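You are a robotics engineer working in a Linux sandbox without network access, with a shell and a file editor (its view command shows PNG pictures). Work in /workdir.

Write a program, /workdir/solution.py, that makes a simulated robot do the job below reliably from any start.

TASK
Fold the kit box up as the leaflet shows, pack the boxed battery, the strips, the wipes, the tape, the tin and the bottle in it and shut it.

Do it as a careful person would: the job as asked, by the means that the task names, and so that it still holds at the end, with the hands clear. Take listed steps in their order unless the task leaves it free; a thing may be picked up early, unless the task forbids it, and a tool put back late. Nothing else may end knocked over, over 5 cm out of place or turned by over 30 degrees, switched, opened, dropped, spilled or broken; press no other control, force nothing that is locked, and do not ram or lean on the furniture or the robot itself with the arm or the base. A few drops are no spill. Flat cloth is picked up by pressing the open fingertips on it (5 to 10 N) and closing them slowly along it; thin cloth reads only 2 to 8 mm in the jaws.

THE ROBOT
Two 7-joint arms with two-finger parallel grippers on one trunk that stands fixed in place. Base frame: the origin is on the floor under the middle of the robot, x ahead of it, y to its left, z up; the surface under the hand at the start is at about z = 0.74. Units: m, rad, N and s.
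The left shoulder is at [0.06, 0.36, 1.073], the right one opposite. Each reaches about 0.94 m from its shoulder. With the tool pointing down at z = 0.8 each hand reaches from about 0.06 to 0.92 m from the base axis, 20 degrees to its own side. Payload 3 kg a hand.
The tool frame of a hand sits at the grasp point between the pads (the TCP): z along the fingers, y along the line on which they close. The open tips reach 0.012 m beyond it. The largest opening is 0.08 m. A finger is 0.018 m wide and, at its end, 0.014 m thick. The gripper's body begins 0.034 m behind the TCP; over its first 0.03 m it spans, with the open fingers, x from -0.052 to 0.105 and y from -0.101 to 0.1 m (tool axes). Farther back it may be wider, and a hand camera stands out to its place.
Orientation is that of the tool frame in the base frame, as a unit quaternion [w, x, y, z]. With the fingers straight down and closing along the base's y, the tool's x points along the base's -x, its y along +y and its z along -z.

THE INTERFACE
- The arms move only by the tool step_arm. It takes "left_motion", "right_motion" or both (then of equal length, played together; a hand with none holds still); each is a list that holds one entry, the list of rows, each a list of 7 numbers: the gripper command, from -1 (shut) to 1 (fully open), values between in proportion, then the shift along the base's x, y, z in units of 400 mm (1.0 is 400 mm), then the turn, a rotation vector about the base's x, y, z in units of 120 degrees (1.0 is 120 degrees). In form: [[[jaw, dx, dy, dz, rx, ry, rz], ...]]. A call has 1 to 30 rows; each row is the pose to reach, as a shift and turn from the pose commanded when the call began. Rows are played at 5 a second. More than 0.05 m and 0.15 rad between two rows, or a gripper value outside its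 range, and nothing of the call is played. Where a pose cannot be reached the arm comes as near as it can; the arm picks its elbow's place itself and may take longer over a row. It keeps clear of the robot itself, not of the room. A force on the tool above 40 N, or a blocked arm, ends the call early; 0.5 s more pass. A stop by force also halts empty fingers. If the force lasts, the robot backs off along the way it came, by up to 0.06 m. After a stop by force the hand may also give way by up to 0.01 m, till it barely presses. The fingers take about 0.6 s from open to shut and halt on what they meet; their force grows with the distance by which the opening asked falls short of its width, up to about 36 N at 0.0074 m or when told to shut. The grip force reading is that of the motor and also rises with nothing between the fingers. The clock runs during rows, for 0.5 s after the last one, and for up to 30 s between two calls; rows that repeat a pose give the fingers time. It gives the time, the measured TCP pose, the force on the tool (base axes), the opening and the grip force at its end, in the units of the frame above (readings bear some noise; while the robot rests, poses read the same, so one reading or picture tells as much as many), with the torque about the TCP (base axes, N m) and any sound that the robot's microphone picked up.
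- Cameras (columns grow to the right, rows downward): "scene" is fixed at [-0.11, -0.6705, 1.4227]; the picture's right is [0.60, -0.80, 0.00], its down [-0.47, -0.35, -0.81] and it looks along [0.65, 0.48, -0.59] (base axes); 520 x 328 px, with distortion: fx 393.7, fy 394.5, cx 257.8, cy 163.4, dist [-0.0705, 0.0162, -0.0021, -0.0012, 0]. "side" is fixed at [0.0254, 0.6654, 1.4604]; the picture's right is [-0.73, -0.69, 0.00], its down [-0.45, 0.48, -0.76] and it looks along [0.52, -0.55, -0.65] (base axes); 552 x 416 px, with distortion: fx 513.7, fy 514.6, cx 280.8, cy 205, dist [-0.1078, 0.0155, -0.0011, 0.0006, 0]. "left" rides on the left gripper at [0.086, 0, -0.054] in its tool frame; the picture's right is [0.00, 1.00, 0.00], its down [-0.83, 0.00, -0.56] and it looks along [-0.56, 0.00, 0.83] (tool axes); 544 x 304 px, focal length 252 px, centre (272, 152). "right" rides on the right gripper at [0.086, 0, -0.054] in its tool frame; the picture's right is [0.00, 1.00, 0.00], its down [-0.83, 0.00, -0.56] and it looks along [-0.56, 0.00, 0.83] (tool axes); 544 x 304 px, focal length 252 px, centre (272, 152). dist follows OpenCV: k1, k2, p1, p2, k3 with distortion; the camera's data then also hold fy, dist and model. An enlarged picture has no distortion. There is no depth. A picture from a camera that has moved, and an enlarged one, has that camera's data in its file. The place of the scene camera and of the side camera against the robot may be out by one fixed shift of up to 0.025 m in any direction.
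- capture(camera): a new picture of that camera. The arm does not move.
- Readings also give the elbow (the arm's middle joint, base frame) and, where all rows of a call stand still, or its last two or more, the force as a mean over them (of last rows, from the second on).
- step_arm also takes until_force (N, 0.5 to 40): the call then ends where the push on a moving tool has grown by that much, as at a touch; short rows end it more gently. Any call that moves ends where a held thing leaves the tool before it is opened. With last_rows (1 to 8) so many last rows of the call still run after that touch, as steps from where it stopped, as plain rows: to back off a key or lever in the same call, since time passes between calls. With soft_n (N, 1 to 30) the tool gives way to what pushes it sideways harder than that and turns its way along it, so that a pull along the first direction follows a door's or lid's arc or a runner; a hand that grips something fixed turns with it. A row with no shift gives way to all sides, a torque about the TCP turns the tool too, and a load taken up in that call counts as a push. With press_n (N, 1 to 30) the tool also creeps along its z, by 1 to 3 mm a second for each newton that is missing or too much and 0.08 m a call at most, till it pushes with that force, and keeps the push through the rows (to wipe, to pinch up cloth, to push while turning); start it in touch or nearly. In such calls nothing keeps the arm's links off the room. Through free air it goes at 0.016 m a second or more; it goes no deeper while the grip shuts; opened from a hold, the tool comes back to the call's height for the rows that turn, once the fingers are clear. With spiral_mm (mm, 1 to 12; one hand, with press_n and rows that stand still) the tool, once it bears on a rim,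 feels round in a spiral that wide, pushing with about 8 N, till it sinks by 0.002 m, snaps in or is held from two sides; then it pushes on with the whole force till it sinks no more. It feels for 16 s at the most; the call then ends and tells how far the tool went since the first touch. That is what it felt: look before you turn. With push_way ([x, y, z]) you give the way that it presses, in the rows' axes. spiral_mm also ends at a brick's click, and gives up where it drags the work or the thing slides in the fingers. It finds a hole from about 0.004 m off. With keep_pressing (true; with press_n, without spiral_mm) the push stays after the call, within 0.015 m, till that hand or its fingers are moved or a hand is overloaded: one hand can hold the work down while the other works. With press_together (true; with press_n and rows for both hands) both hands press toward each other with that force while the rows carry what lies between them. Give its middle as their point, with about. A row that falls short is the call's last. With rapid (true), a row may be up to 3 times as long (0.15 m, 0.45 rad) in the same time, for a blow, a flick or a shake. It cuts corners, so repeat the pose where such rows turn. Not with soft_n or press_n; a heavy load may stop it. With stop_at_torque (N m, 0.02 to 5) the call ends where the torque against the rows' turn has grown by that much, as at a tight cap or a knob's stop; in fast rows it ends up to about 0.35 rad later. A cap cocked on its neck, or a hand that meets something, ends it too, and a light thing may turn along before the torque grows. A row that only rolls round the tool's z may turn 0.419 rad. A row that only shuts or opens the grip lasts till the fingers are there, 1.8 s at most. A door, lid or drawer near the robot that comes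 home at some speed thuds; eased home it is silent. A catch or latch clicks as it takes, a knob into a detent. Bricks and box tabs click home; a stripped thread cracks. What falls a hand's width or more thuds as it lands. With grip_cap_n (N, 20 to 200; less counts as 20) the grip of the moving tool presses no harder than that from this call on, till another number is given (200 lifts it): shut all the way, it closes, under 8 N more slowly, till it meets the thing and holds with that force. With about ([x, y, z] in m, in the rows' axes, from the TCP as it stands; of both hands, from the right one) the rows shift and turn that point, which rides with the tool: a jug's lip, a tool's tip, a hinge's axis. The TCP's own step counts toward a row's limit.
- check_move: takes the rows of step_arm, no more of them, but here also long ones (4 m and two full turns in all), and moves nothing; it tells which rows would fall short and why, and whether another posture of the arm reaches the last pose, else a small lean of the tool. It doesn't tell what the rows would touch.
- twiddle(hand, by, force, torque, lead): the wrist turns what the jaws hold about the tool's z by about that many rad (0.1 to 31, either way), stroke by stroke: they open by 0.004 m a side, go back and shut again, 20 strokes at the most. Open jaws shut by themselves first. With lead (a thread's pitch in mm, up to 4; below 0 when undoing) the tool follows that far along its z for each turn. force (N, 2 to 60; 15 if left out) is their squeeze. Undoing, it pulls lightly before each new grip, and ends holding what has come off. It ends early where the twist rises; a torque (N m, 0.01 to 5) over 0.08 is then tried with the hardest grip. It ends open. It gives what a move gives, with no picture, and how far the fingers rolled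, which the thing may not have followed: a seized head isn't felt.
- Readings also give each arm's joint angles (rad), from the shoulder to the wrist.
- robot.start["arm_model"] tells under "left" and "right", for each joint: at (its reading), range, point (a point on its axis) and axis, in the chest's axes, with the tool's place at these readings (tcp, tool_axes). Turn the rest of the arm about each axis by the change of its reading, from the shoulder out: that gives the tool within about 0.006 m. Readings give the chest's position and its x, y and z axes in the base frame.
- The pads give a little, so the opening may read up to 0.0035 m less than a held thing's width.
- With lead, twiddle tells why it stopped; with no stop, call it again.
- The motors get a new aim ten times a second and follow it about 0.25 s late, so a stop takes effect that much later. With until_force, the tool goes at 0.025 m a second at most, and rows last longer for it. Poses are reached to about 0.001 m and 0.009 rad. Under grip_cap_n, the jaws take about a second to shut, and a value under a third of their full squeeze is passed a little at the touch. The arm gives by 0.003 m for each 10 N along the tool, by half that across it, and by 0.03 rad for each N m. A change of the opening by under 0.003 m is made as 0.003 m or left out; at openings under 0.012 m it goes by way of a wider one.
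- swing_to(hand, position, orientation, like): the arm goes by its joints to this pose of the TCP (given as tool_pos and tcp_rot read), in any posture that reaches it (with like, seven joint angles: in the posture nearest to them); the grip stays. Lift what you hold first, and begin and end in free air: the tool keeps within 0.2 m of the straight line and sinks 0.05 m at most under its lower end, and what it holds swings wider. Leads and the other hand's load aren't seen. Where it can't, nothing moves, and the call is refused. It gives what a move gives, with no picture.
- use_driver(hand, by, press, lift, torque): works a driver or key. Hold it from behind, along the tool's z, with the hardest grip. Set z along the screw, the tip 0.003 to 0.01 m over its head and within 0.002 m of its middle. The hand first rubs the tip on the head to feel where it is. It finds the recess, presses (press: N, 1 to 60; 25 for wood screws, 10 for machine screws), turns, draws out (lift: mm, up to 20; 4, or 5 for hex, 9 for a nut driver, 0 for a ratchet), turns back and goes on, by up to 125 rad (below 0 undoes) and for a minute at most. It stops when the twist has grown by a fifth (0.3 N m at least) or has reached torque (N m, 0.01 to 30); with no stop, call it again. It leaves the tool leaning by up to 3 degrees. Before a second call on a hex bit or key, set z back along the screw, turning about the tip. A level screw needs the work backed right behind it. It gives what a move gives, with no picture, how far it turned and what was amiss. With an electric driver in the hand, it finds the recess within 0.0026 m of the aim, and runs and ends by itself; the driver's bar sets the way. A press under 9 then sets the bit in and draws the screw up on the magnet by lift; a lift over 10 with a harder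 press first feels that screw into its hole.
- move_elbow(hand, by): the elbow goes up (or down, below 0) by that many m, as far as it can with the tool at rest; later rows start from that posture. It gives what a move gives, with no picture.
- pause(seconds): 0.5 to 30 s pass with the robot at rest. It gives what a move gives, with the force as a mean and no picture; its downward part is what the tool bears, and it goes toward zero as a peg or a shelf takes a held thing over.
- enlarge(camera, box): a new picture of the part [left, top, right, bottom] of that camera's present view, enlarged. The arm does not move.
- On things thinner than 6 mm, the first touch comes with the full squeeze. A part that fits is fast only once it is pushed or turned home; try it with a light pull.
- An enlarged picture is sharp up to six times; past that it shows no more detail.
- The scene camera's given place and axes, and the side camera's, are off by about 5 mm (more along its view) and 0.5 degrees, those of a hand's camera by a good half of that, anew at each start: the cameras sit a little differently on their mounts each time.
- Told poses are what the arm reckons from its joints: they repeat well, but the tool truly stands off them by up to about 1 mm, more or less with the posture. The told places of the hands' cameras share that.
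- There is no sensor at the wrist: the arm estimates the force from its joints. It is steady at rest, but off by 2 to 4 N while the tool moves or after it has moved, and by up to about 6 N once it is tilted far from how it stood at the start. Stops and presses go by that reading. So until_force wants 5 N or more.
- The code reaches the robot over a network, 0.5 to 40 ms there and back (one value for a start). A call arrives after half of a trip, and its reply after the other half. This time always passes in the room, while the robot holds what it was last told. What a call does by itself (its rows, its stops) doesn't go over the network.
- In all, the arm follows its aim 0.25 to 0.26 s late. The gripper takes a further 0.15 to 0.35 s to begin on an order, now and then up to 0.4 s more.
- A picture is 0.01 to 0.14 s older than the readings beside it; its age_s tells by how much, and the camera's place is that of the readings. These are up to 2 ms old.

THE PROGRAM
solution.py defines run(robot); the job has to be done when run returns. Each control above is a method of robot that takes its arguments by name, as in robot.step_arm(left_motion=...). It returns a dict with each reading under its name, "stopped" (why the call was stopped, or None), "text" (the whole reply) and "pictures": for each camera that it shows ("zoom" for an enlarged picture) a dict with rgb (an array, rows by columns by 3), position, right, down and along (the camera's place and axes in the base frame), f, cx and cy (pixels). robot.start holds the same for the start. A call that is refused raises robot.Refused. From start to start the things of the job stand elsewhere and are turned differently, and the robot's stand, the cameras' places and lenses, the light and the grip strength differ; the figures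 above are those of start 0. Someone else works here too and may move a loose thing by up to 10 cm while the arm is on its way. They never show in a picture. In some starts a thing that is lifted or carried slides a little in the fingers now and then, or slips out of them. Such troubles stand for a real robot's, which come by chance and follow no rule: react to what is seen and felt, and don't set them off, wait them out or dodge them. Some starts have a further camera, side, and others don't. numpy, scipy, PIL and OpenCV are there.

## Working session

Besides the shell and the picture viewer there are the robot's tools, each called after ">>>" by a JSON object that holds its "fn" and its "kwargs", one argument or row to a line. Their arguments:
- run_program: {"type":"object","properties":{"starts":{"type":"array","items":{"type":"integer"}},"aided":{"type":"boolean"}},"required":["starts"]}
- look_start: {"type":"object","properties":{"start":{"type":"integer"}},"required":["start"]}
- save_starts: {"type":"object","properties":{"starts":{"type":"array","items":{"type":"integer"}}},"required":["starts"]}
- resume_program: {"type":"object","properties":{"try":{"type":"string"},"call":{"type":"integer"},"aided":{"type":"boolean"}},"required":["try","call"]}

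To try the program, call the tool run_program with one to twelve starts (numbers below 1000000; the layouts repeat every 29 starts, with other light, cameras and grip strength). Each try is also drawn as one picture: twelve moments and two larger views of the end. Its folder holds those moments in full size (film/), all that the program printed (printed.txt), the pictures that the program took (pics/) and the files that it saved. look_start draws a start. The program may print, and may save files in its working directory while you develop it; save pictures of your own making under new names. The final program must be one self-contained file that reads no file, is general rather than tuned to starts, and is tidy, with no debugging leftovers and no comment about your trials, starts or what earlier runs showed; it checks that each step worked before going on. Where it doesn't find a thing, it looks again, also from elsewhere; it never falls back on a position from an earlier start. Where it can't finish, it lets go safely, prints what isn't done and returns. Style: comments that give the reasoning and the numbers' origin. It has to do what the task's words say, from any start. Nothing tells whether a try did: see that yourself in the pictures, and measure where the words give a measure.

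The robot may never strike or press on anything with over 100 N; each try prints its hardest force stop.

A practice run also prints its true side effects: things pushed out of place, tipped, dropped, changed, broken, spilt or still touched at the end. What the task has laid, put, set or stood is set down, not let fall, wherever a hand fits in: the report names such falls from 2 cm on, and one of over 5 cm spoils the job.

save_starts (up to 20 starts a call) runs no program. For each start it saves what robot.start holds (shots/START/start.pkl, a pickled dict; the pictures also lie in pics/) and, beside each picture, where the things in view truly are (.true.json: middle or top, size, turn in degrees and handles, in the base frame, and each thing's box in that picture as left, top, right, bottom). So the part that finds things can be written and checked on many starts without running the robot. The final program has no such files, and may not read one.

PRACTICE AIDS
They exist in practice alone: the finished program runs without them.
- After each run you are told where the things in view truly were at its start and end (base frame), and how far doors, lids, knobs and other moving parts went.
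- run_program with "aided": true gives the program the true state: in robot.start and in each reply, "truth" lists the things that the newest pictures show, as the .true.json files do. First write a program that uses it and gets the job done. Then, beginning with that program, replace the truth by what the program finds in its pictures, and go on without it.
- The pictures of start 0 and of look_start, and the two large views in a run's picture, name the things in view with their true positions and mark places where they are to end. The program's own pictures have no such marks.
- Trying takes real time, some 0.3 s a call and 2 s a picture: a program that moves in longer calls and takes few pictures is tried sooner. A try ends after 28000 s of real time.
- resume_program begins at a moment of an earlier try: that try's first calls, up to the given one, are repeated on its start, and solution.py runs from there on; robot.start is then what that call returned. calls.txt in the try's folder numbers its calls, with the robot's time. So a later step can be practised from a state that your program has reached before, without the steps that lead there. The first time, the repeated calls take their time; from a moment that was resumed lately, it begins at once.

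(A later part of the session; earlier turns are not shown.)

```bash
cd /workdir; sed -n 420,790p dev/job.py
```

```text
        self.descend(hand, p, R)
        inward = 0
        if start < 60:
            # Friction has to carry the end until the push turns the wall by itself.
            arms.move(hand, pushing(start, -2), step=4)
            arms.press(hand, [arms.aim[hand]] * 5, 7, self.box.way([0, 1, 0]))
            inward = np.clip((arms.aim[hand][0] - pushing(start)[0]) @ self.box.axes[:, 1], -6, 8)
            show(self, f'engaged {inward:.1f}', hand)  # DEV
        slopes = [*np.arange(start, 90, 4), *np.arange(max(start, 94), 222, 4), 222]
        for k in (70, 90, 110, 130, 150):  # DEV
            if [1 for slope in slopes if k - (70 if k == 70 else 20) < slope <= k]:  # DEV
                arms.move(hand, *[pushing(slope, inward) for slope in slopes if k - (70 if k == 70 else 20) < slope <= k], step=8, twist=3)  # DEV
                show(self, f'roll {k}', hand)  # DEV
        #F arms.move(hand, *[pushing(slope, inward) for slope in slopes if slope <= 150], step=8, twist=3)
        # From here on the push goes down into the table, and the leaning hand needs the holder's room.
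        p, R = self.tip(self.B)
        arms.move(self.B, self.box.pose(p + UP * 30, R), self.box.pose(p + [0, 90, 90], R), free=True)
        for k in (168, 186, 204, 222):  # DEV
            arms.move(hand, *[pushing(slope, inward) for slope in slopes if k - 18 < slope <= k], step=8, twist=3)  # DEV
            show(self, f'roll {k}', hand)  # DEV
        #F arms.move(hand, *[pushing(slope) for slope in slopes if slope > 150], step=8, twist=3)
        # The hand rights itself, one finger inside the inner wall and one outside the front wall.
        arms.move(hand, *[straddling(*state) for state in ((-64, -114, 37, 28), (-61, -106, 33, 12), (-60, -94, 29), (-60, -92, 22),
                                                           (-58, -92, 12), (-66, -92, 12))], step=2.5, twist=2.5)
        show(self, 'rolled', hand)  # DEV

    def latch_front(self):
        """With both walls pinched, the palm presses the wall top down and rocks; eased, the two tabs click into their slots."""
        arms, at, hand, R, down = self.arms, self.box.pose, self.F, attitude(0), [0, 0, -1]
        for rock, pinch in ((2, 5), (2.5, 5), (3, 1.5), (3, 1.5)):
            # The tabs drag on the floor for the last 20 degrees. Each time the inner finger rises, its friction eases them.
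            for _ in range(4):
                arms.move(hand, *[at([0, -85.7, 12], attitude(0, 4 * a, 90)) for a in (1, 1, -1, -1) * 2 + (0, 0)],
                          opening=pinch, step=4, grip_cap_n=200, may_stop=True)
                show(self, 'squeezing', hand)  # DEV
                if arms.opening(hand) < 10.3:
                    break
            arms.move(hand, at([0, -85.7, -1], R), step=1.5, may_stop=True)
            show(self, 'down', hand)  # DEV
            arms.press(hand, [at([0, -85.7, -1], attitude(0, rock * a, 90)) for a in (1, 1, -1, -1) * 3 + (0, 0)], 30, down, may_stop=True)
            show(self, 'rocked', hand)  # DEV
            arms.press(hand, [arms.aim[hand]] * 8, 30, down, opening=12, may_stop=True)
            show(self, 'eased', hand)  # DEV
            arms.move(hand, at([0, -85.7, 12], R), step=4, may_stop=True)
            if arms.clicks >= 2:
                break
        arms.move(hand, opening=70)
        self.lift(hand)

    def chain(self):
        return [self.folds.get(name, 0) for name in ('front', 'top', 'inner')]

    def fold_front(self):
        """Only tabs that are in their slots keep the front wall upright."""
        # At the first lift the edge lies at the very fingertip and often slips off; it then rests 5 mm up, and the second holds.
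        for _ in range(2):
            if self.chain()[0] < 45 and on_chain(*self.chain(), 48.3)[2] < 10.5:
                self.raise_front()
                self.inspect(*GUESSES['front'][-2:], dict(front=0, top=0, inner=0))
        if self.chain()[0] < 45 and on_chain(*self.chain(), 48.3)[2] < 8:
            raise Upset('the front wall did not come up')
        if self.chain()[0] < 84:
            self.arms.clicks = 0
            self.roll_front()
        else:
            self.hover({self.F: ((0, -81), attitude(0), 45)})
            self.descend(self.F, [0, -81, 12], attitude(0))
        self.latch_front()
        # The wall top bears on the ears, which draws the sides upright.
        self.folds.update({name: 89 for name in self.folds if 'side' in name and self.arms.clicks})
        self.inspect(*GUESSES['front'])
        if self.arms.clicks < 2 or self.folds['front'] < 84:
            raise Upset('the tabs are not in their slots')
        self.folds.update(GUESSES['front'][0])

    def fold_flap(self):
        """The flap is left short of square, so that it bears on the inner wall: its friction keeps the lid shut."""
        if self.folds.get('flap', 0) < 70:
            self.hold_for(self.F, 0, 195, attitude(-90, 25, -90), 27, self.B, (0, 350), attitude(90))
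            self.fold_panel('flap', self.B, self.F, (0, 307), np.zeros(3), 41, 90, 132)
            self.expect('flap', 70)

    def fold_wing(self, name):
        """The wings are left beyond square, so that they pass inside the side walls."""
        if self.folds.get(name, 0) >= 89:
            return
        if 'near' in name:
            self.hold_for(self.F, -82, 224, attitude(-90, 22, -90), 27, self.B, (156, 248), attitude(90))
            self.fold_panel(name, self.B, self.F, (102, 248), np.array([0, 26, 0]), 41.5, 90, 165)
        else:
            # With the hands' bodies along v, they stay clear of the leaflet.
            self.hold_for(self.F, 78, 224, attitude(-90, 22, -90), 27, self.B, (-153, 276), attitude(0))
            self.fold_panel(name, self.B, self.F, (-102, 248), np.array([0, 26, 0]), 41.5, 0, 165, 20)
        self.expect(name, 89)

    def on_lid(self, back, lid, r, R, edge):
        """The finger's point `edge` on the lid's outside, r from its crease; the lid's end rests on its side while it is low."""
        def along(a):
            return np.array([0, cos(a), sin(a)])
        slope, low = back + lid, back + lid < 90
        p = [0, 89, 1.5] + 50 * along(back) + (168 if low else r) * along(slope) + 1.5 * along(slope - 90)
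        return self.box.pose(p, R, TIP + edge - UP * np.interp(slope, (10, 25), (9, 16)) * low)

    def tuck_back_ears(self):
        """An ear that rests short of square overhangs the back wall's crease and jams it. One finger gets it farther than a pinch."""
        for su in (1, -1):
            def behind(a, off=0, w=30):
                p = [su * 106.5, 85.7, w] + turn(UP, su * a) @ [su * (1.5 + off), 42, 0]
                return self.box.pose(p, attitude(90, np.interp(a, (90, 140), (0, 14)), 90), TIP + [-9, 13 * su, 0])

            p, R = self.box.unpose(behind(88, 8))
            self.hover({self.B: (p, R, 0)})
            self.descend(self.B, p, R)
            angles = np.linspace(88, 158, 10)
            self.arms.move(self.B, *[behind(a) for a in angles])
            show(self, 'tucked ear', self.B, self.F)  # DEV
            self.arms.pause(6)
            self.arms.move(self.B, *[behind(a) for a in angles[-2::-2]], behind(88, 4), behind(88, 4, 70))
            show(self, 'left ear', self.B, self.F)  # DEV
        self.folds.update({'near back ear': 95, 'far back ear': 95})

    def fold_back(self):
        """Raises the back wall against the ears. The lid's weight takes it down to about 30 degrees again."""
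        arms, F, B, flap = self.arms, self.F, self.B, self.folds['flap']

        def grip(a):
            return ([0, 89, 1.5] + turn([1, 0, 0], a) @ [0, 218 + 20 * cos(flap), 20 * sin(flap)],
                    turn([1, 0, 0], flap - 90 + min(a, 52)) @ attitude(0))

        def lifting(slope):
            lid = np.interp(slope, (10, 35, 88, 102), (0, 8, 8, 12))
            return self.on_lid(slope - lid, lid, 152, attitude(90, np.interp(slope, (10, 25, 90), (33, 43, 0)), 90), [-9, 0, 0])

        # The empty tray would tip, so F holds it by the front wall.
        start = self.folds.get('back', 0) + self.folds.get('lid', 0)
        self.hover({F: ((0, -85.7), attitude(0), 40), B: ((50, 160), attitude(0), 0)})
        self.check()
        self.descend(F, [0, -85.7, 30], attitude(0))
        arms.move(F, opening=0, grip_cap_n=20)
        if self.folds['far back ear'] < 95 and start < 20:
            self.tuck_back_ears()
        if start < 14:
            self.hover({B: (*grip(start), 40)})
            self.descend(B, *grip(start))
            arms.move(B, opening=0, grip_cap_n=20)
            show(self, 'pinched', B, F)  # DEV
            if arms.opening(B) < 1.2:
                raise Upset('the flap is not between the fingers')
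            arms.move(B, *[self.box.pose(*grip(a)) for a in np.linspace(start, 63, 21)[1:]])
            arms.pause(6)
            arms.move(B, *[self.box.pose(*grip(a)) for a in range(60, 23, -3)])
            arms.move(B, opening=50)
            p, R = self.tip(B)
            arms.move(B, self.box.pose(p - R[:, 2] * 45, R))
            show(self, 'clear', B)  # DEV
        # The finger has to begin under the lid's end: higher up it would push on the flap and buckle the lid.
        start = max(10, start - 8)
        p, R = self.box.unpose(lifting(start))
        self.hover({B: (p + [0, 30, 0], R, 0)}, 160)
        self.descend(B, p + [0, 30, 0], R)
        show(self, 'under', B)  # DEV
        arms.move(B, *[lifting(slope) for slope in np.linspace(start, 88, 9)], lifting(102), step=10)
        show(self, 'up', B)  # DEV
        arms.pause(2)
        arms.move(B, *[lifting(slope) for slope in (88, 75, 60, 48)], step=20)
        p, R = self.tip(B)
        arms.move(B, self.box.pose(p + [0, 40, 0], R))
        arms.move(F, opening=50)
        self.folds.update(back=30, lid=3)
        self.inspect(*GUESSES['back'])
        # A back wall that jams halfway rests near 14 degrees, and the lid's crease has given instead.
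        if self.folds['back'] + self.folds['lid'] * (self.attempt > 1) < 20:
            raise Upset('the back wall did not come up')

    # ------------------------------------------------------------ making room

    def make_room(self):
        """Slides the box to where the hands reach it and clear the leaflet; items that lie in the way go aside first."""
        to_fold = [name for name in STEPS if name not in self.done]
        for _ in range(6):
            goal, blocked, cost = plan_place(self.box, self.folds, to_fold, self.leaflet, self.edge, self.span, self.loose(), self.misses)
            if to_fold[0] == 'back':
                raised = box_points(self.box, {**self.folds, 'back': 33})
                blocked += [name for name, spot in self.loose().items() if self.choose_grasp(name, spot, raised).cost > TOO_DEAR]
            log('plan', goal.origin[:2].round(), round(goal.yaw), blocked, round(cost, 1))  # DEV
            if blocked:
                self.put_aside(blocked[0], goal)
            elif goal is not self.box:
                self.slide(goal)
            else:
                return
            self.inspect()

    def slide(self, goal):
        """Pressing on the blank doesn't drag it, so it is led by the near side wall."""
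        arms, hand, R = self.arms, self.B, turn([0, 1, 0], 6) @ attitude(90)
        # The grip is level with the middle of the weight. Once the lid is raised, it also has to clear that and the items.
        p = np.array([109, -15, 32] if 'back' in self.folds else [109, 50, 22])
        self.park(self.F)
        self.hover({hand: (p, R, 50)})
        self.check()
        self.descend(hand, p, R)
        arms.move(hand, opening=0, grip_cap_n=30)
        show(self, 'pinched', hand)  # DEV
        if not 1.2 < arms.opening(hand) < 12:
            raise Upset('the side wall is not between the fingers')
        now = np.r_[self.box.origin[:2], goal.yaw + wrap(self.box.yaw - goal.yaw)]
        places = [Frame(*slide_way(now, np.r_[goal.origin[:2], goal.yaw], k), goal.mirror) for k in np.linspace(0, 1, 7)]
        try:
            arms.move(hand, *[place.pose(p + UP, R) for place in places], step=6, twist=2, carrying=True)
        finally:
            self.settle(min(places, key=lambda place: np.linalg.norm(place.pose(p, R)[0] - arms.pose(hand)[0])))
        show(self, 'slid', hand)  # DEV
        arms.move(hand, opening=40)

    # ------------------------------------------------------------ carrying (base frame)

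    def obstacles(self, but, card=None):
        """Points on everything but that item; `card` stands for the box's, if it is thought of as lying otherwise."""
        others = [item_points(name, spot) for name, spot in self.items.items() if name != but]
        return np.vstack([box_points(self.box, self.folds) if card is None else card, self.clutter, *others])

    def strain(self, hand, tips, R, opening, points):
        """What a pose costs for being near the end of the arm's reach, or near the points or the leaflet."""
        pose, blocks = (tips - R @ TIP, R), hand_blocks(opening)
        reach, least = stretch(hand, pose)
        cost = 60 * (abs(wrist_roll(hand, pose)) > 160 or not least - 35 < reach < REACH + 5) + max(0, reach - REACH + 20, least - reach) / 4
        # The fingers may graze, as they feel their way down; the body has to keep 6 mm off.
        gap = min(gap_to(points, pose, blocks[:-4]) + 3, gap_to(points, pose, blocks[-4:]) - 3,
                  self.leaflet.gap(hand_corners(tips, R)).min() - 5)
        return cost + 100 * (gap < 3) + max(0, 14 - gap) / 4

    def choose_grasp(self, name, spot, card=None):
        """The plainest grip that the arm reaches and that keeps the hand off the box, the leaflet and the other things."""
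        length, width, height, _ = ITEMS[name]
        hand, axes, points = nearest_hand(spot.middle), item_axes(spot), self.obstacles(name, card)
        points = points[np.linalg.norm((points - spot.middle)[:, :2], axis=1) < 260]
        # Camera's heading, width, and how far the faces are out of line. Up to the 29 degrees that friction bears,
        # an item turns into line as the fingers shut.
        if name in ROUND:
            sides = [(a, width, abs(np.arcsin(heading(a + 90) @ axes[:, 2] * 0.999)) / DEG) for a in range(0, 360, 15)]
        else:
            sides = [(bearing(axes[:, k]) + a + skew, size, np.hypot(skew, np.arcsin(axes[2, k] * 0.999) / DEG))
                     for k, size, skews in [(1, width, (0, 16, -16))] + [(0, length, (0,))] * (name in ('wipes', 'strips'))
                     for a in (90, 270) for skew in skews]
        grasps, best = [], None
        for (camera, across, skew), lean, spare, shallow in itertools.product(sides, (0, 15, -15, 28, -28), (22, 10, 5),
                                                                             (0,) if spot.tilt is None else (0, 5)):
            cost = abs(wrap(camera - 180)) / 120 + 3 * (lean != 0) + abs(lean) / 15 + 4 * (across != width) + skew / 3 + 60 * (skew > 38)
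            cost += {22: 0, 10: 1, 5: 4}[spare] + shallow / 2
            grasps.append(Grasp(cost, hand, attitude(camera, lean, camera), GRIP_HEIGHT - height / 2 + 9 * abs(sin(lean)) + shallow,
                                across, min(across + spare + skew / 2, 80), lean == 0 and across == width))
        for grasp in sorted(grasps, key=lambda g: g.cost):
            if best and grasp.cost >= best.cost:
                break
            cost = grasp.cost + self.strain(hand, spot.middle + UP * grasp.rise, grasp.R, grasp.opening, points)
            best = grasp._replace(cost=cost) if not best or cost < best.cost else best
        return best

    def travel(self, hand, p, R, opening=None):
        """Brings the fingertips to p, everywhere as low as is clear: what slips then doesn't fall far."""
        arms, name, (q, Q) = self.arms, self.held.get(hand), self.arms.aim[hand]
        q, points, opening = q + Q @ TIP, self.obstacles(name), arms.jaw[hand] if opening is None else opening
        # A flat item hangs 10 mm below the fingertips at most, a tilted one 30.
        load = [(-55, 55, -36, 36, 22 if self.items[name].tilt is None else 42)] if name else []
        blocks = np.vstack([hand_blocks(arms.opening(hand) if name else 80), *load])
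        corners, line = np.array([q, p]), self.box.local(np.linspace(q, p, 30))
        if name and self.folds.get('back', 0) > 10 and (abs(line[:, :2] - (0, 200)) < (130, 80)).all(1).any():
            # Down the middle of the raised lid, a thing that slips slides between the ears into the tray.
            corners = np.array([q, *[self.box.point([0, np.clip(v, 100, 300), 0]) for v in line[[0, -1], 1]], p])
        gone = np.r_[0, np.cumsum(np.linalg.norm(np.diff(corners[:, :2], axis=0), axis=1) + 1e-6)]
        turns = [Q] + [row[1] for row in arms.route(hand, [(p - R @ TIP, R)], step=25 * np.linalg.norm(p - q) / gone[-1] + 1)]
        tips = np.column_stack([np.interp(np.linspace(0, gone[-1], len(turns)), gone, along) for along in corners.T])
        for tip, T in zip(tips, turns):
            for tip[2] in TABLE + np.arange(load[0][4] + 23 if name else 70, 330, 8):
                if gap_to(points, (tip - T @ TIP, T), blocks) > 8 and self.leaflet.gap(hand_corners(tip, T)).min() > 8:
                    break
        # Each row also clears what its neighbours have to, and the way rises and falls by 30 mm a row at most.
        tips[[0, -1], 2] = np.maximum(tips[[0, -1], 2], (q[2] - 30, p[2]))
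        apart = abs(np.subtract.outer(*[np.arange(len(tips))] * 2))
        tips[:, 2] = (tips[:, 2] - 30 * np.maximum(apart - 1, 0)).max(1)
        arms.go({hand: [(tip - T @ TIP, T, opening) for tip, T in zip([*tips, p], [*turns, R])]}, carrying=bool(name))

    def park(self, hand):
        """Out of the other hand's way, with the tray in view."""
        p, R = self.tip(hand)
        goal = np.array([max(380, self.box.origin[0] - 100), SHOULDERS[hand][1] + 40 * np.sign(SHOULDERS[hand][1]), TABLE + 290])
        if np.linalg.norm(self.arms.aim[hand][0] - goal) > 30:
            self.arms.go({hand: [self.box.pose([p[0], p[1], max(p[2], self.top() + 40)], R), (goal, attitude(180, 12, 0))]})

    def seek(self, name):
        """Looks for an item that isn't where it was: from above the box, then all over the table."""
        for stations in (None, SURVEY[:2], SURVEY[2:] + SURVEY[:1], SECOND_LOOK + SURVEY[:1]):
            if stations is None:
                self.stand_back()
            views = self.look_round(stations) if stations else [self.view(hand) for hand in HANDS]
            if not self.find_items(views, [name], np.inf if stations else 200):
                return
        raise Upset(f'the {name} is not seen')

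    def approach(self, name):
        """Goes to just above the item and answers with the grasp, once a look from there has confirmed it."""
        for _ in range(5):
            spot = self.items[name]
            grasp = self.choose_grasp(name, spot)
            log('grasp', name, spot.middle.round(), round(spot.yaw), f'cost {grasp.cost:.1f}', grasp.hand, round(bearing(grasp.R[:, 0])), round(grasp.opening), round(grasp.rise, 1), grasp.plain)  # DEV
            if grasp.cost > TOO_DEAR:
                raise Upset(f'there is no room to take the {name}')
            self.park(other(grasp.hand))
            self.travel(grasp.hand, spot.middle + UP * 61, grasp.R, grasp.opening)
            if spot.tilt is not None:
                return grasp
            view = self.view(grasp.hand)
            spots = [s for s in find_item(view, name, spot.middle[2] - ITEMS[name][2] / 2, spot.middle, 130) if s.score > 0.6]
            item_seen(self, name, spots, view)  # DEV
            if not spots:
                self.seek(name)
                continue
            self.items[name] = seen_at = min(spots, key=lambda s: np.linalg.norm(s.middle - spot.middle))
            spin = wrap(seen_at.yaw - spot.yaw, 180) * (name not in ROUND)
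            if np.linalg.norm(seen_at.middle - spot.middle) < 10 and abs(spin) < 10:
                return grasp._replace(R=turn(UP, spin) @ grasp.R)
        raise Upset(f'the {name} is not seen from close by')

    def pick(self, name):
        arms, grasp = self.arms, self.approach(name)
        hand, R, spot = grasp.hand, grasp.R, self.items[name]
        # A fallen item's pose is less sure, and it may be caught askew.
        tcp, unsure = spot.middle + UP * grasp.rise - R @ TIP, 5 * (spot.tilt is not None)
        arms.move(hand, (tcp + UP * 45, R), (tcp + UP * (22 + 3 * unsure), R), step=15)
        if not self.lower(hand, tcp, R, 2 + unsure):
            raise Upset(f'a finger met something beside the {name}')
        arms.move(hand, opening=0, grip_cap_n=20)
        show(self, 'gripped', hand)  # DEV
        if not -6 < arms.opening(hand) - grasp.width < 3 + unsure:
            raise Upset(f'the {name} is not between the fingers')
        self.held[hand] = name
        arms.move(hand, (tcp + UP * 20, R), step=10, carrying=True)
        return grasp

    def lower(self, hand, tcp, R, slack=2.0):
        """Feels down to this pose; answers whether it came within `slack` of it before it met something."""
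        for _ in range(3):
            before = self.arms.pose(hand)[0][2]
            if self.arms.move(hand, (tcp, R), step=5, until_force=8, may_stop=True, carrying=hand in self.held):
                return True
            if 'left the tool' in self.arms.last['stopped']:
                raise Upset('it slipped from the fingers')
            if before - self.arms.pose(hand)[0][2] < 1 and self.arms.force(hand)[2] > 8:
                break
        return self.arms.pose(hand)[0][2] - tcp[2] < slack

    def set_down(self, name, grasp, middle, R, spare):
        """Sets the held item down with its middle at this place, and opens the fingers by `spare`."""
        arms, hand, height, tilted = self.arms, grasp.hand, ITEMS[name][2], self.items[name].tilt is not None
        self.travel(hand, np.r_[middle[:2], TABLE + 72], R)
        if middle[2] - height / 2 > TABLE + 1:
            local = self.box.local(middle)
            self.check()
            middle = self.box.point(local)
        tcp = middle + UP * grasp.rise - R @ TIP
        arms.move(hand, (np.r_[tcp[:2], arms.aim[hand][0][2]], R), carrying=True)
        if not arms.holds(hand):
            raise Upset(f'the {name} slipped from the fingers')
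        # An item that has slid in the fingers lands up to 13 mm early. If its place is taken again and again, it goes on
        # top of what lies there: the box has room for two layers.
        if not self.lower(hand, tcp, R, 35 if tilted else 24 if self.attempt > 2 else 14):
            raise Upset(f'the {name} met something on its way down')
        show(self, 'set', hand)  # DEV
        short = UP * max(arms.pose(hand)[0][2] - tcp[2], 0)
        middle, tcp = middle + short * (short[2] > 14), tcp + short
```

```bash
cd /workdir; sed -n 790,1126p dev/job.py
```

```text
        middle, tcp = middle + short * (short[2] > 14), tcp + short
        arms.move(hand, opening=min(grasp.width + spare, 80))
        del self.held[hand]
        if not tilted:
            self.dropped.discard(name)
        self.items[name] = Spot(middle, bearing(R[:, 0]) + 90 * (grasp.width != ITEMS[name][1]), 1)
        arms.move(hand, (tcp + UP * 25, R), step=8)
        arms.go({hand: [(tcp + UP * 75, R)]})

    def put_aside(self, name, goal):
        """To the nearest free place where it is out of the box's way and easy to take again."""
        spot, (length, _, height, _) = self.items[name], ITEMS[name]
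        grasp = self.choose_grasp(name, spot)
        places = block(np.arange(self.edge[0] + 60, 820, 15), np.arange(self.span[1] + 15, self.span[0] - 15, -15), (TABLE + height / 2,))
        places = places[(np.linalg.norm(places[:, :2] - SHOULDERS[grasp.hand], axis=1) < REACH) & (self.leaflet.gap(places) > 40)]
        floor = Floor({**self.folds, 'back': 0, 'lid': 0}, [n for n in STEPS if n not in self.done])
        others = np.vstack([self.clutter, *[item_points(n, s) for n, s in self.items.items() if n != name]])
        now, then = np.r_[self.box.origin[:2], goal.yaw + wrap(self.box.yaw - goal.yaw)], np.r_[goal.origin[:2], goal.yaw]
        room = [floor.gap(Frame(*slide_way(now, then, k), goal.mirror).local(places)) - 15 for k in np.linspace(0, 1, 5)]
        room.append(np.linalg.norm(places[:, None, :2] - others[None, :, :2], axis=2).min(1) - 25)
        costs = np.linalg.norm(places - spot.middle, axis=1) / 100 + 2 * np.maximum(length / 2 - np.min(room, 0), 0)
        if not grasp.plain:
            # The hand won't stand as it does when it takes the item again, so its body needs room all round.
            costs += np.maximum(115 - Floor(self.folds).gap(self.box.local(places)), 0) / 5
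        best, raised = (TOO_DEAR, None, None), box_points(self.box, {**self.folds, 'back': max(33, self.folds.get('back', 0))})
        for k in np.argsort(costs)[:250]:
            for yaw in ((0,) if name in ROUND else (0, 90)) * bool(costs[k] < best[0] - 0.5):
                cost = costs[k] + self.choose_grasp(name, Spot(places[k], yaw, 1), raised).cost
                best = (cost, k, yaw) if cost < best[0] else best
        _, k, yaw = best
        if k is None:
            self.misses.append(goal.origin)
            raise Upset(f'there is no room to put the {name} aside')
        log('aside', name, places[k], yaw, best[0])  # DEV
        grasp = self.pick(name)
        camera = bearing(self.choose_grasp(name, Spot(places[k], yaw, 1)).R[:, 0])
        camera += (90 if camera % 360 < 180 else -90) * (grasp.width != ITEMS[name][1])
        self.set_down(name, grasp, places[k], turn(UP, camera - bearing(grasp.R[:, 0])) @ grasp.R, 14)

    # ------------------------------------------------------------ after a fall

    def look_for_fallen(self, views, name):
        others = {other: spot for other, spot in self.items.items() if other != name and other not in self.dropped}
        return find_fallen(views, name, self.items[name].middle, solids(self.box, self.folds), others, self.could_lie)

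    def locate(self, name):
        """Looks from four sides at the place where an item was lost, and again if it shows up elsewhere."""
        for _ in range(4):
            near = self.items[name].middle
            hand = nearest_hand(near)
            # The camera looks 34 degrees back under the hand. The headings are spread over the wrist's range.
            cameras = -wrist_roll(hand, (near, attitude(0))) + np.array([-125, -42, 42, 125])
            for height in (max(self.top() + 40, 170), 280):
                places = near[:2] - SHOULDERS[hand] + [heading(a)[:2] * (0.67 * height - 40) for a in cameras]
                places = SHOULDERS[hand] + places / np.maximum(np.linalg.norm(places, axis=1, keepdims=True) / (REACH - 20), 1)
                stations = [(np.r_[p, TABLE + height], attitude(a)) for p, a in zip(places, cameras)]
                if all(self.leaflet.gap(hand_corners(*station)).min() > 30 for station in stations):
                    break
            self.park(other(hand))
            (q, Q), views = self.arms.aim[hand], []
            self.arms.go({hand: [(np.r_[q[:2], max(q[2], TABLE + height + 12)], Q)]})
            for p, R in stations[::1 if self.arms.rolled(hand) < 0 else -1]:
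                self.arms.go({hand: [(p - R @ TIP, R, 0)]})
                views.append(self.view(hand))
            self.find_items(views, [packed for packed in self.done if packed in ITEMS], 40)
            spot = self.look_for_fallen(views, name)
            fallen_seen(self, name, spot)  # DEV
            if not spot or spot.score < 0.55:
                self.seek(name)
                continue
            self.items[name] = spot
            if np.linalg.norm((spot.middle - near)[:2]) < 70:
                return spot
        raise Upset(f'the {name} is not seen from close by')

    def uncover(self, name):
        """Slides the box away from an item under its lid or against a wall, if that helps. The flat blank took that room."""
        spot = self.items[name]
        u, v, _ = self.box.local(spot.middle)
        way = np.array([-np.sign(u), 0, 0] if abs(u) > 125 and v > -89 else [0, -np.sign(v), 0])
        for far in np.arange(30, 211 if way[1] < 0 else 71, 20):
            place = Frame(*self.box.point(way * far)[:2], self.box.yaw, self.box.mirror)
            if self.choose_grasp(name, spot._replace(tilt=None), box_points(place, self.folds)).cost < 12:
                log('  uncover', way * far)  # DEV
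                self.slide(place)
                self.inspect(*GUESSES['back'] * ('back' in self.folds))
                return True
        return False

    def drag(self, name):
        """A fingertip on its top draws an item to where it can be taken; one that stands on edge tips over."""
        spot, (length, width, height, _) = self.items[name], ITEMS[name]
        hand, axes, points = nearest_hand(spot.middle), item_axes(spot), self.obstacles(name)
        half = np.min(np.array([length, width, height]) / 2 / np.maximum(abs(axes[2]), 0.01))
        top, on_edge = spot.middle + UP * half, axes[2, 2] < 0.6
        shifts = [heading(bearing(axes[:, 2])) * far for far in (35, -35)] if on_edge else [
            heading(a) * far for a in range(0, 360, 30) for far in (5, 10, 20, 35)]

        def cost(shift):
            moved = spot._replace(middle=spot.middle + shift - UP * (half - height / 2), tilt=None if on_edge else spot.tilt)
            own = np.array([[-length / 2, length / 2, -width / 2, width / 2, height / 2 - 4]]) * (0.85 if name in ROUND else 1)
            jammed = max(0, -gap_to(points, (moved.middle, attitude(spot.yaw)), own))
            return np.linalg.norm(shift) / 10 + (200 + jammed if jammed > 3 else self.choose_grasp(name, moved).cost)

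        shift = min(shifts, key=cost)
        strain, R = min(((max(self.strain(hand, p, attitude(a), 0, points) for p in (top, top + shift)), attitude(a))
                         for a in range(0, 360, 30)), key=lambda s: s[0])
        log('  drag', (shift @ self.box.axes).round(), round(cost(shift)), 'strain', round(strain), on_edge)  # DEV
        if strain > TOO_DEAR:
            raise Upset(f'there is no room to get at the {name}')
        self.travel(hand, top + UP * 50, R, 0)
        self.arms.move(hand, (top + UP * 15 - R @ TIP, R), step=10)
        self.lower(hand, top - UP * 6 - R @ TIP, R)
        show(self, 'on top', hand)  # DEV
        self.arms.move(hand, (self.arms.aim[hand][0] + shift - UP * 2, R), step=4, may_stop=True)
        show(self, 'dragged', hand)  # DEV
        self.lift(hand)

    def recover(self, name):
        """Works on a fallen item until it lies flat on the table, to be taken and set down like any other."""
        for _ in range(6):
            spot, lying = self.locate(name), TABLE + ITEMS[name][2] / 2
            free, level = self.choose_grasp(name, spot).cost < TOO_DEAR, spot.tilt[2, 2]
            outside = (abs(self.box.local(spot.middle)[:2] - (0, 30)) > (106, 120)).any() and spot.middle[2] < TABLE + 36
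            if outside and not free and self.uncover(name):
                continue
            if not free or level < 0.6:
                self.drag(name)
            elif level < cos(20) or spot.middle[2] > lying + 7 or Floor(self.folds).gap(self.box.local(spot.middle)) < 10:
                self.put_aside(name, self.box)
            else:
                self.items[name] = Spot(np.r_[spot.middle[:2], lying], spot.yaw, spot.score)
                return
        raise Upset(f'the {name} cannot be taken where it has fallen')

    # ------------------------------------------------------------ packing

    def in_place(self, name):
        """Within the room that the other items leave it; after three tries, anywhere clear of the wings and the flap will do."""
        spot, (u, v, along) = self.items[name], SLOTS[name]
        if self.attempt > 2:
            return (abs(self.box.local(item_points(name, spot)) - (0, 4, 0)) < (99, 82, 48)).all()
        askew = abs(wrap(spot.yaw - self.box.yaw - along, 180)) * (name not in ROUND)
        return np.linalg.norm(self.box.local(spot.middle)[:2] - (u, v)) < 8 and askew < 8

    def pack(self, name):
        if name not in self.items:
            self.seek(name)
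        grasp = self.choose_grasp(name, self.items[name])
        if self.in_place(name) or grasp.cost > TOO_DEAR and self.in_tray(name):
            return
        if not grasp.plain:
            self.put_aside(name, self.box)
        grasp = self.pick(name)
        if not grasp.plain:
            raise Upset(f'the {name} has moved to an awkward place')
        u, v, along = SLOTS[name]
        middle = self.box.point([u, v, CARD + ITEMS[name][2] / 2])
        poses = [self.box.pose([u, v, CARD + GRIP_HEIGHT], attitude(camera)) for camera in {along, -along}]
        # Of the two ways round, the hand takes the one that its wrist has room for and that keeps its camera off the lid.
        lid = box_points(self.box, self.folds)
        self.set_down(name, grasp, middle, min(poses, key=lambda pose: abs(wrist_roll(grasp.hand, pose))
                                               + 140 * (gap_to(lid, pose, hand_blocks(0)[-4:]) < 3))[1], 5)
        view = self.view(grasp.hand)
        spots = [s for s in find_item(view, name, self.items[name].middle[2] - ITEMS[name][2] / 2, middle, 20) if s.score > 0.55]
        item_seen(self, name, spots, view)  # DEV
        self.items[name] = spots[0] if spots else self.items[name]
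        if not self.in_place(name):
            raise Upset(f'the {name} is not in its place')

    def count_items(self):
        """A last look into the tray. What isn't seen there is sought on the table, and has to be packed again."""
        views = self.inspect()
        for name in ITEMS:
            spots = [s for view in views for s in find_item(view, name, TABLE + CARD, self.items[name].middle, 20) if s.score > 0.4]
            log('count', name, [round(s.score, 2) for s in spots])  # DEV
            if not spots:
                with contextlib.suppress(Upset):
                    self.seek(name)
            if not self.in_tray(name):
                self.done.remove(name)

    # ------------------------------------------------------------ shutting

    def shut(self):
        """B brings the lid over and holds it; F tucks the flap in behind the inner wall and presses the lid home."""
        arms, F, B = self.arms, self.F, self.B
        R, toe, heel, flap = attitude(-90, 45, -90), TIP - [9, 0, 0], TIP + [9, 0, 0], min(self.folds['flap'], 80)

        def behind(back, w, camera=90, lean=40):
            """A corner of the shut fingers against the back wall, at the height w: turning about it doesn't drag the box."""
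            off = 45 * cos(back) + (52 - w) * max(sin(-lean), 0)
            return self.box.pose([0, 90.5 + off, w], attitude(camera, lean, 90), TIP + [-9, 13, 0])

        def tucking(lid, flap, off=0):
            def along(a):
                return np.array([0, cos(a), sin(a)])
            p = [0, 89, 51.5] + 168 * along(90 + lid) + 26 * along(90 + lid + flap) + (1.5 + off) * along(lid + flap)
            return self.box.pose(p, attitude(-90, 25, -90), toe)

        # The wings pass over the ears only while the back wall is upright, so that is pushed up first, by itself.
        back, lid = self.folds['back'], self.folds['lid'] + 4
        way = [self.on_lid(slope - lid, lid, 152, attitude(90, 40, 90), [-9, 0, 0]) for slope in np.arange(max(back + lid - 14, 12), 90, 7)]
        back = max(back - 8, 82 - lid)
        way += [behind(a, max(33, 50 * sin(a) - 8)) for a in np.linspace(back, 90, 8)]
        p, Q = self.box.unpose(way[0])
        self.hover({F: ((0, -110), R, 0), B: (p + [0, 30, 0], Q, 0)}, max(220, self.top() + 30))
        self.check()
        at = self.box.pose
        # F is a stop before the front wall, or B's push would slide the box.
        self.descend(F, [0, -100, 45], R, toe)
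        arms.move(F, at([0, -91, 45], R, toe), step=3)
        self.descend(B, p + [0, 30, 0], Q)
        arms.move(B, *way[:-8], way[-8], step=11)  # DEV
        show(self, 'slid down', B, F)  # DEV
        arms.move(B, *way[-7:], step=11)  # DEV
        #F arms.move(B, *way, step=11)
        show(self, 'upright', B, F)  # DEV
        # B's fingers stay there, as the stop for F's push, while its palm turns over the lid and brings it down.
        arms.move(B, *[behind(90, 42, 90 - 15 * k, 40 - 2 * k) for k in range(7)], twist=4)
        show(self, 'turned', B, F)  # DEV
        arms.move(B, *[behind(90, w, 0, lean) for w, lean in ((42, 20), (39, 10), (36, -4))], twist=3, step=3)
        show(self, 'palm', B, F)  # DEV
        arms.move(F, at([0, -115, 48], R, toe), tucking(72, flap, 30), step=15)
        arms.move(F, tucking(72, flap, 5), step=8)
        arms.move(F, *[tucking(*state) for state in ((72, flap), (72, max(flap, 85)), (72, 95), (73, 106), (75, 106), (77.5, 104))], step=2)
        show(self, 'tucked', F, B)  # DEV
        arms.move(B, behind(90, 36, 0, -12.5), twist=2)
        show(self, 'follow', B, F)  # DEV
        p, Q = self.tip(F)
        arms.move(F, at(p + [0, -20, 4], Q), step=5)
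        Q = attitude(-90, 33, -90)
        arms.move(F, at(p + [0, -20, 45], Q), at([0, -62, 98], Q, heel), step=15)
        show(self, 'off flap', F, B)  # DEV
        arms.move(F, *[at([0, -66, h], Q, heel) for h in (80, 52)], step=2.5)
        show(self, 'pressed', F, B)  # DEV
        arms.pause(5)
        p, R = self.tip(B)
        arms.move(B, at(p + [0, 8, 45], R), at(p + [0, 80, 100], R), step=20)
        arms.move(F, at([0, -66, 62], Q, heel), step=3)
        self.folds.update(GUESSES['lid'][0])
        self.stand_back()
        arms.pause(5)
        if not self.is_shut():
            raise Upset('the lid has not stayed shut')

    def is_shut(self):
        slope, likeness = lid_slope(self.inspect(*GUESSES['lid']), self.box)
        log('lid slope', slope, round(likeness, 2))  # DEV
        return likeness > 0.8 and slope > 178

    # ------------------------------------------------------------ the whole

    def let_go(self):
        """Sets down what a hand still holds and takes both hands clear."""
        arms = self.arms
        for hand in HANDS:
            arms.aim[hand] = arms.pose(hand)
            name = self.held.get(hand)
            if name and arms.holds(hand):
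                p, R = self.items[name].middle + UP * (GRIP_HEIGHT - ITEMS[name][2] / 2), arms.pose(hand)[1]
                self.travel(hand, p + UP * 65, R)
                self.lower(hand, p + UP * 9 * abs(R[2, 0]) - R @ TIP, R)
            elif name:
                self.items[name] = Spot(np.r_[arms.pose(hand)[0][:2], TABLE + 10], 0, 0)
                self.dropped.add(name)
            if arms.jaw[hand] < arms.opening(hand) - 0.7:
                arms.move(hand, opening=min(arms.opening(hand) + (10 if name else 30), 80), may_stop=True)
            self.held.pop(hand, None)
        # The arm that reaches farther lies over the other one, so it rises first.
        for hand in sorted(HANDS, key=lambda h: -arms.pose(h)[0][0]):
            # A wrist at the end of its range rolls back on the way, or it could follow no move at all.
            (p, R), back = arms.pose(hand), np.clip(arms.rolled(hand), -138, 138) - arms.rolled(hand)
            with contextlib.suppress(Upset):
                arms.move(hand, *[(p + UP * 30 * k, turn(UP, back * k) @ R) for k in (1 / 3, 1)], step=8, free=True, may_stop=True)

    def step(self, name):
        """Does one step. After an upset, it first looks at what has come of the last attempt."""
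        if name == 'survey':
            return self.survey()
        if self.attempt and name == 'lid' and self.is_shut():
            return
        if self.attempt and name in PANELS and name not in GUESSES:
            self.measure(name)
        elif self.attempt and name != 'lid':
            # A thing that has fallen on the lid may have knocked it down.
            self.inspect(*GUESSES.get('back' if name in ITEMS else name, ()))
        for fallen in sorted(self.dropped) * bool(self.attempt):
            if self.attempt < 5 or not self.in_tray(fallen):
                self.recover(fallen)
        if name in ITEMS and self.folds['back'] + self.folds['lid'] < 20:
            self.done.remove('back')
            raise Upset('the back wall has been knocked down')
        if name not in ITEMS or name == 'battery' or self.attempt:
            self.make_room()
        if name in ITEMS:
            self.pack(name)
        elif name.endswith(('side', 'ear', 'wing')):
            {'side': self.fold_side, 'ear': self.fold_ear, 'wing': self.fold_wing}[name.split()[-1]](name)
        else:
            {'front': self.fold_front, 'flap': self.fold_flap, 'back': self.fold_back, 'count': self.count_items, 'lid': self.shut}[name]()

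    def work(self):
        """Goes through the steps in their order, with six attempts at each."""
        attempts = collections.Counter()
        while len(self.done) < len(STEPS):
            name = next(name for name in STEPS if name not in self.done)
            self.attempt = attempts[name]
            attempts[name] += 1
            try:
                log(f'==== {name} #{self.robot.n} t={self.arms.last["clock"]:.0f}')  # DEV
                if self.attempt:
                    self.let_go()
                self.step(name)
                self.done.append(name)
                self.misses, self.arms.cramped = [], 0
            except (Upset, self.robot.Refused, ValueError) as why:
                log('!!!! UPSET', repr(why)[:110], [f.name for f in traceback.extract_tb(why.__traceback__)[2:]])  # DEV
                #F print(f'{name}, attempt {self.attempt + 1}: {why}')
                if 'out of reach' in str(why) and name in PANELS:
                    self.misses.append(self.box.origin)
                if self.attempt >= 5:
                    return self.give_up(why)

    def give_up(self, why):
        with contextlib.suppress(Upset, self.robot.Refused):
            self.let_go()
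        with contextlib.suppress(Upset, self.robot.Refused):
            self.arms.go({hand: [(np.r_[p[:2], max(p[2], TABLE + 260)], R)] for hand, (p, R) in self.arms.aim.items()})
        print(f'Stopped because {why}. Not done:', ', '.join(name for name in STEPS if name not in self.done))


STEPS = ('survey', 'near side', 'far side', 'near front ear', 'far front ear', 'near back ear', 'far back ear', 'front', 'flap',
         'near wing', 'far wing', 'back', *ITEMS, 'count', 'lid')
GUESSES = {'front': [dict(front=a, top=b, inner=c) for a, b, c in ((89.5, 88, 92), (78, 35, 60), (52, 52, 45), (50, 25, 5), (22, 22, 18), (20, 5, 0), (6, 4, 0))],
           'back': [dict(back=a, lid=b) for a, b in ((30, 3), (45, 3), (14, 22), (15, 0), (0, 0))],
           'lid': (dict(back=88, lid=92, flap=88), dict(back=75, lid=57, flap=70), dict(back=60, lid=30), dict(back=30, lid=3))}
```

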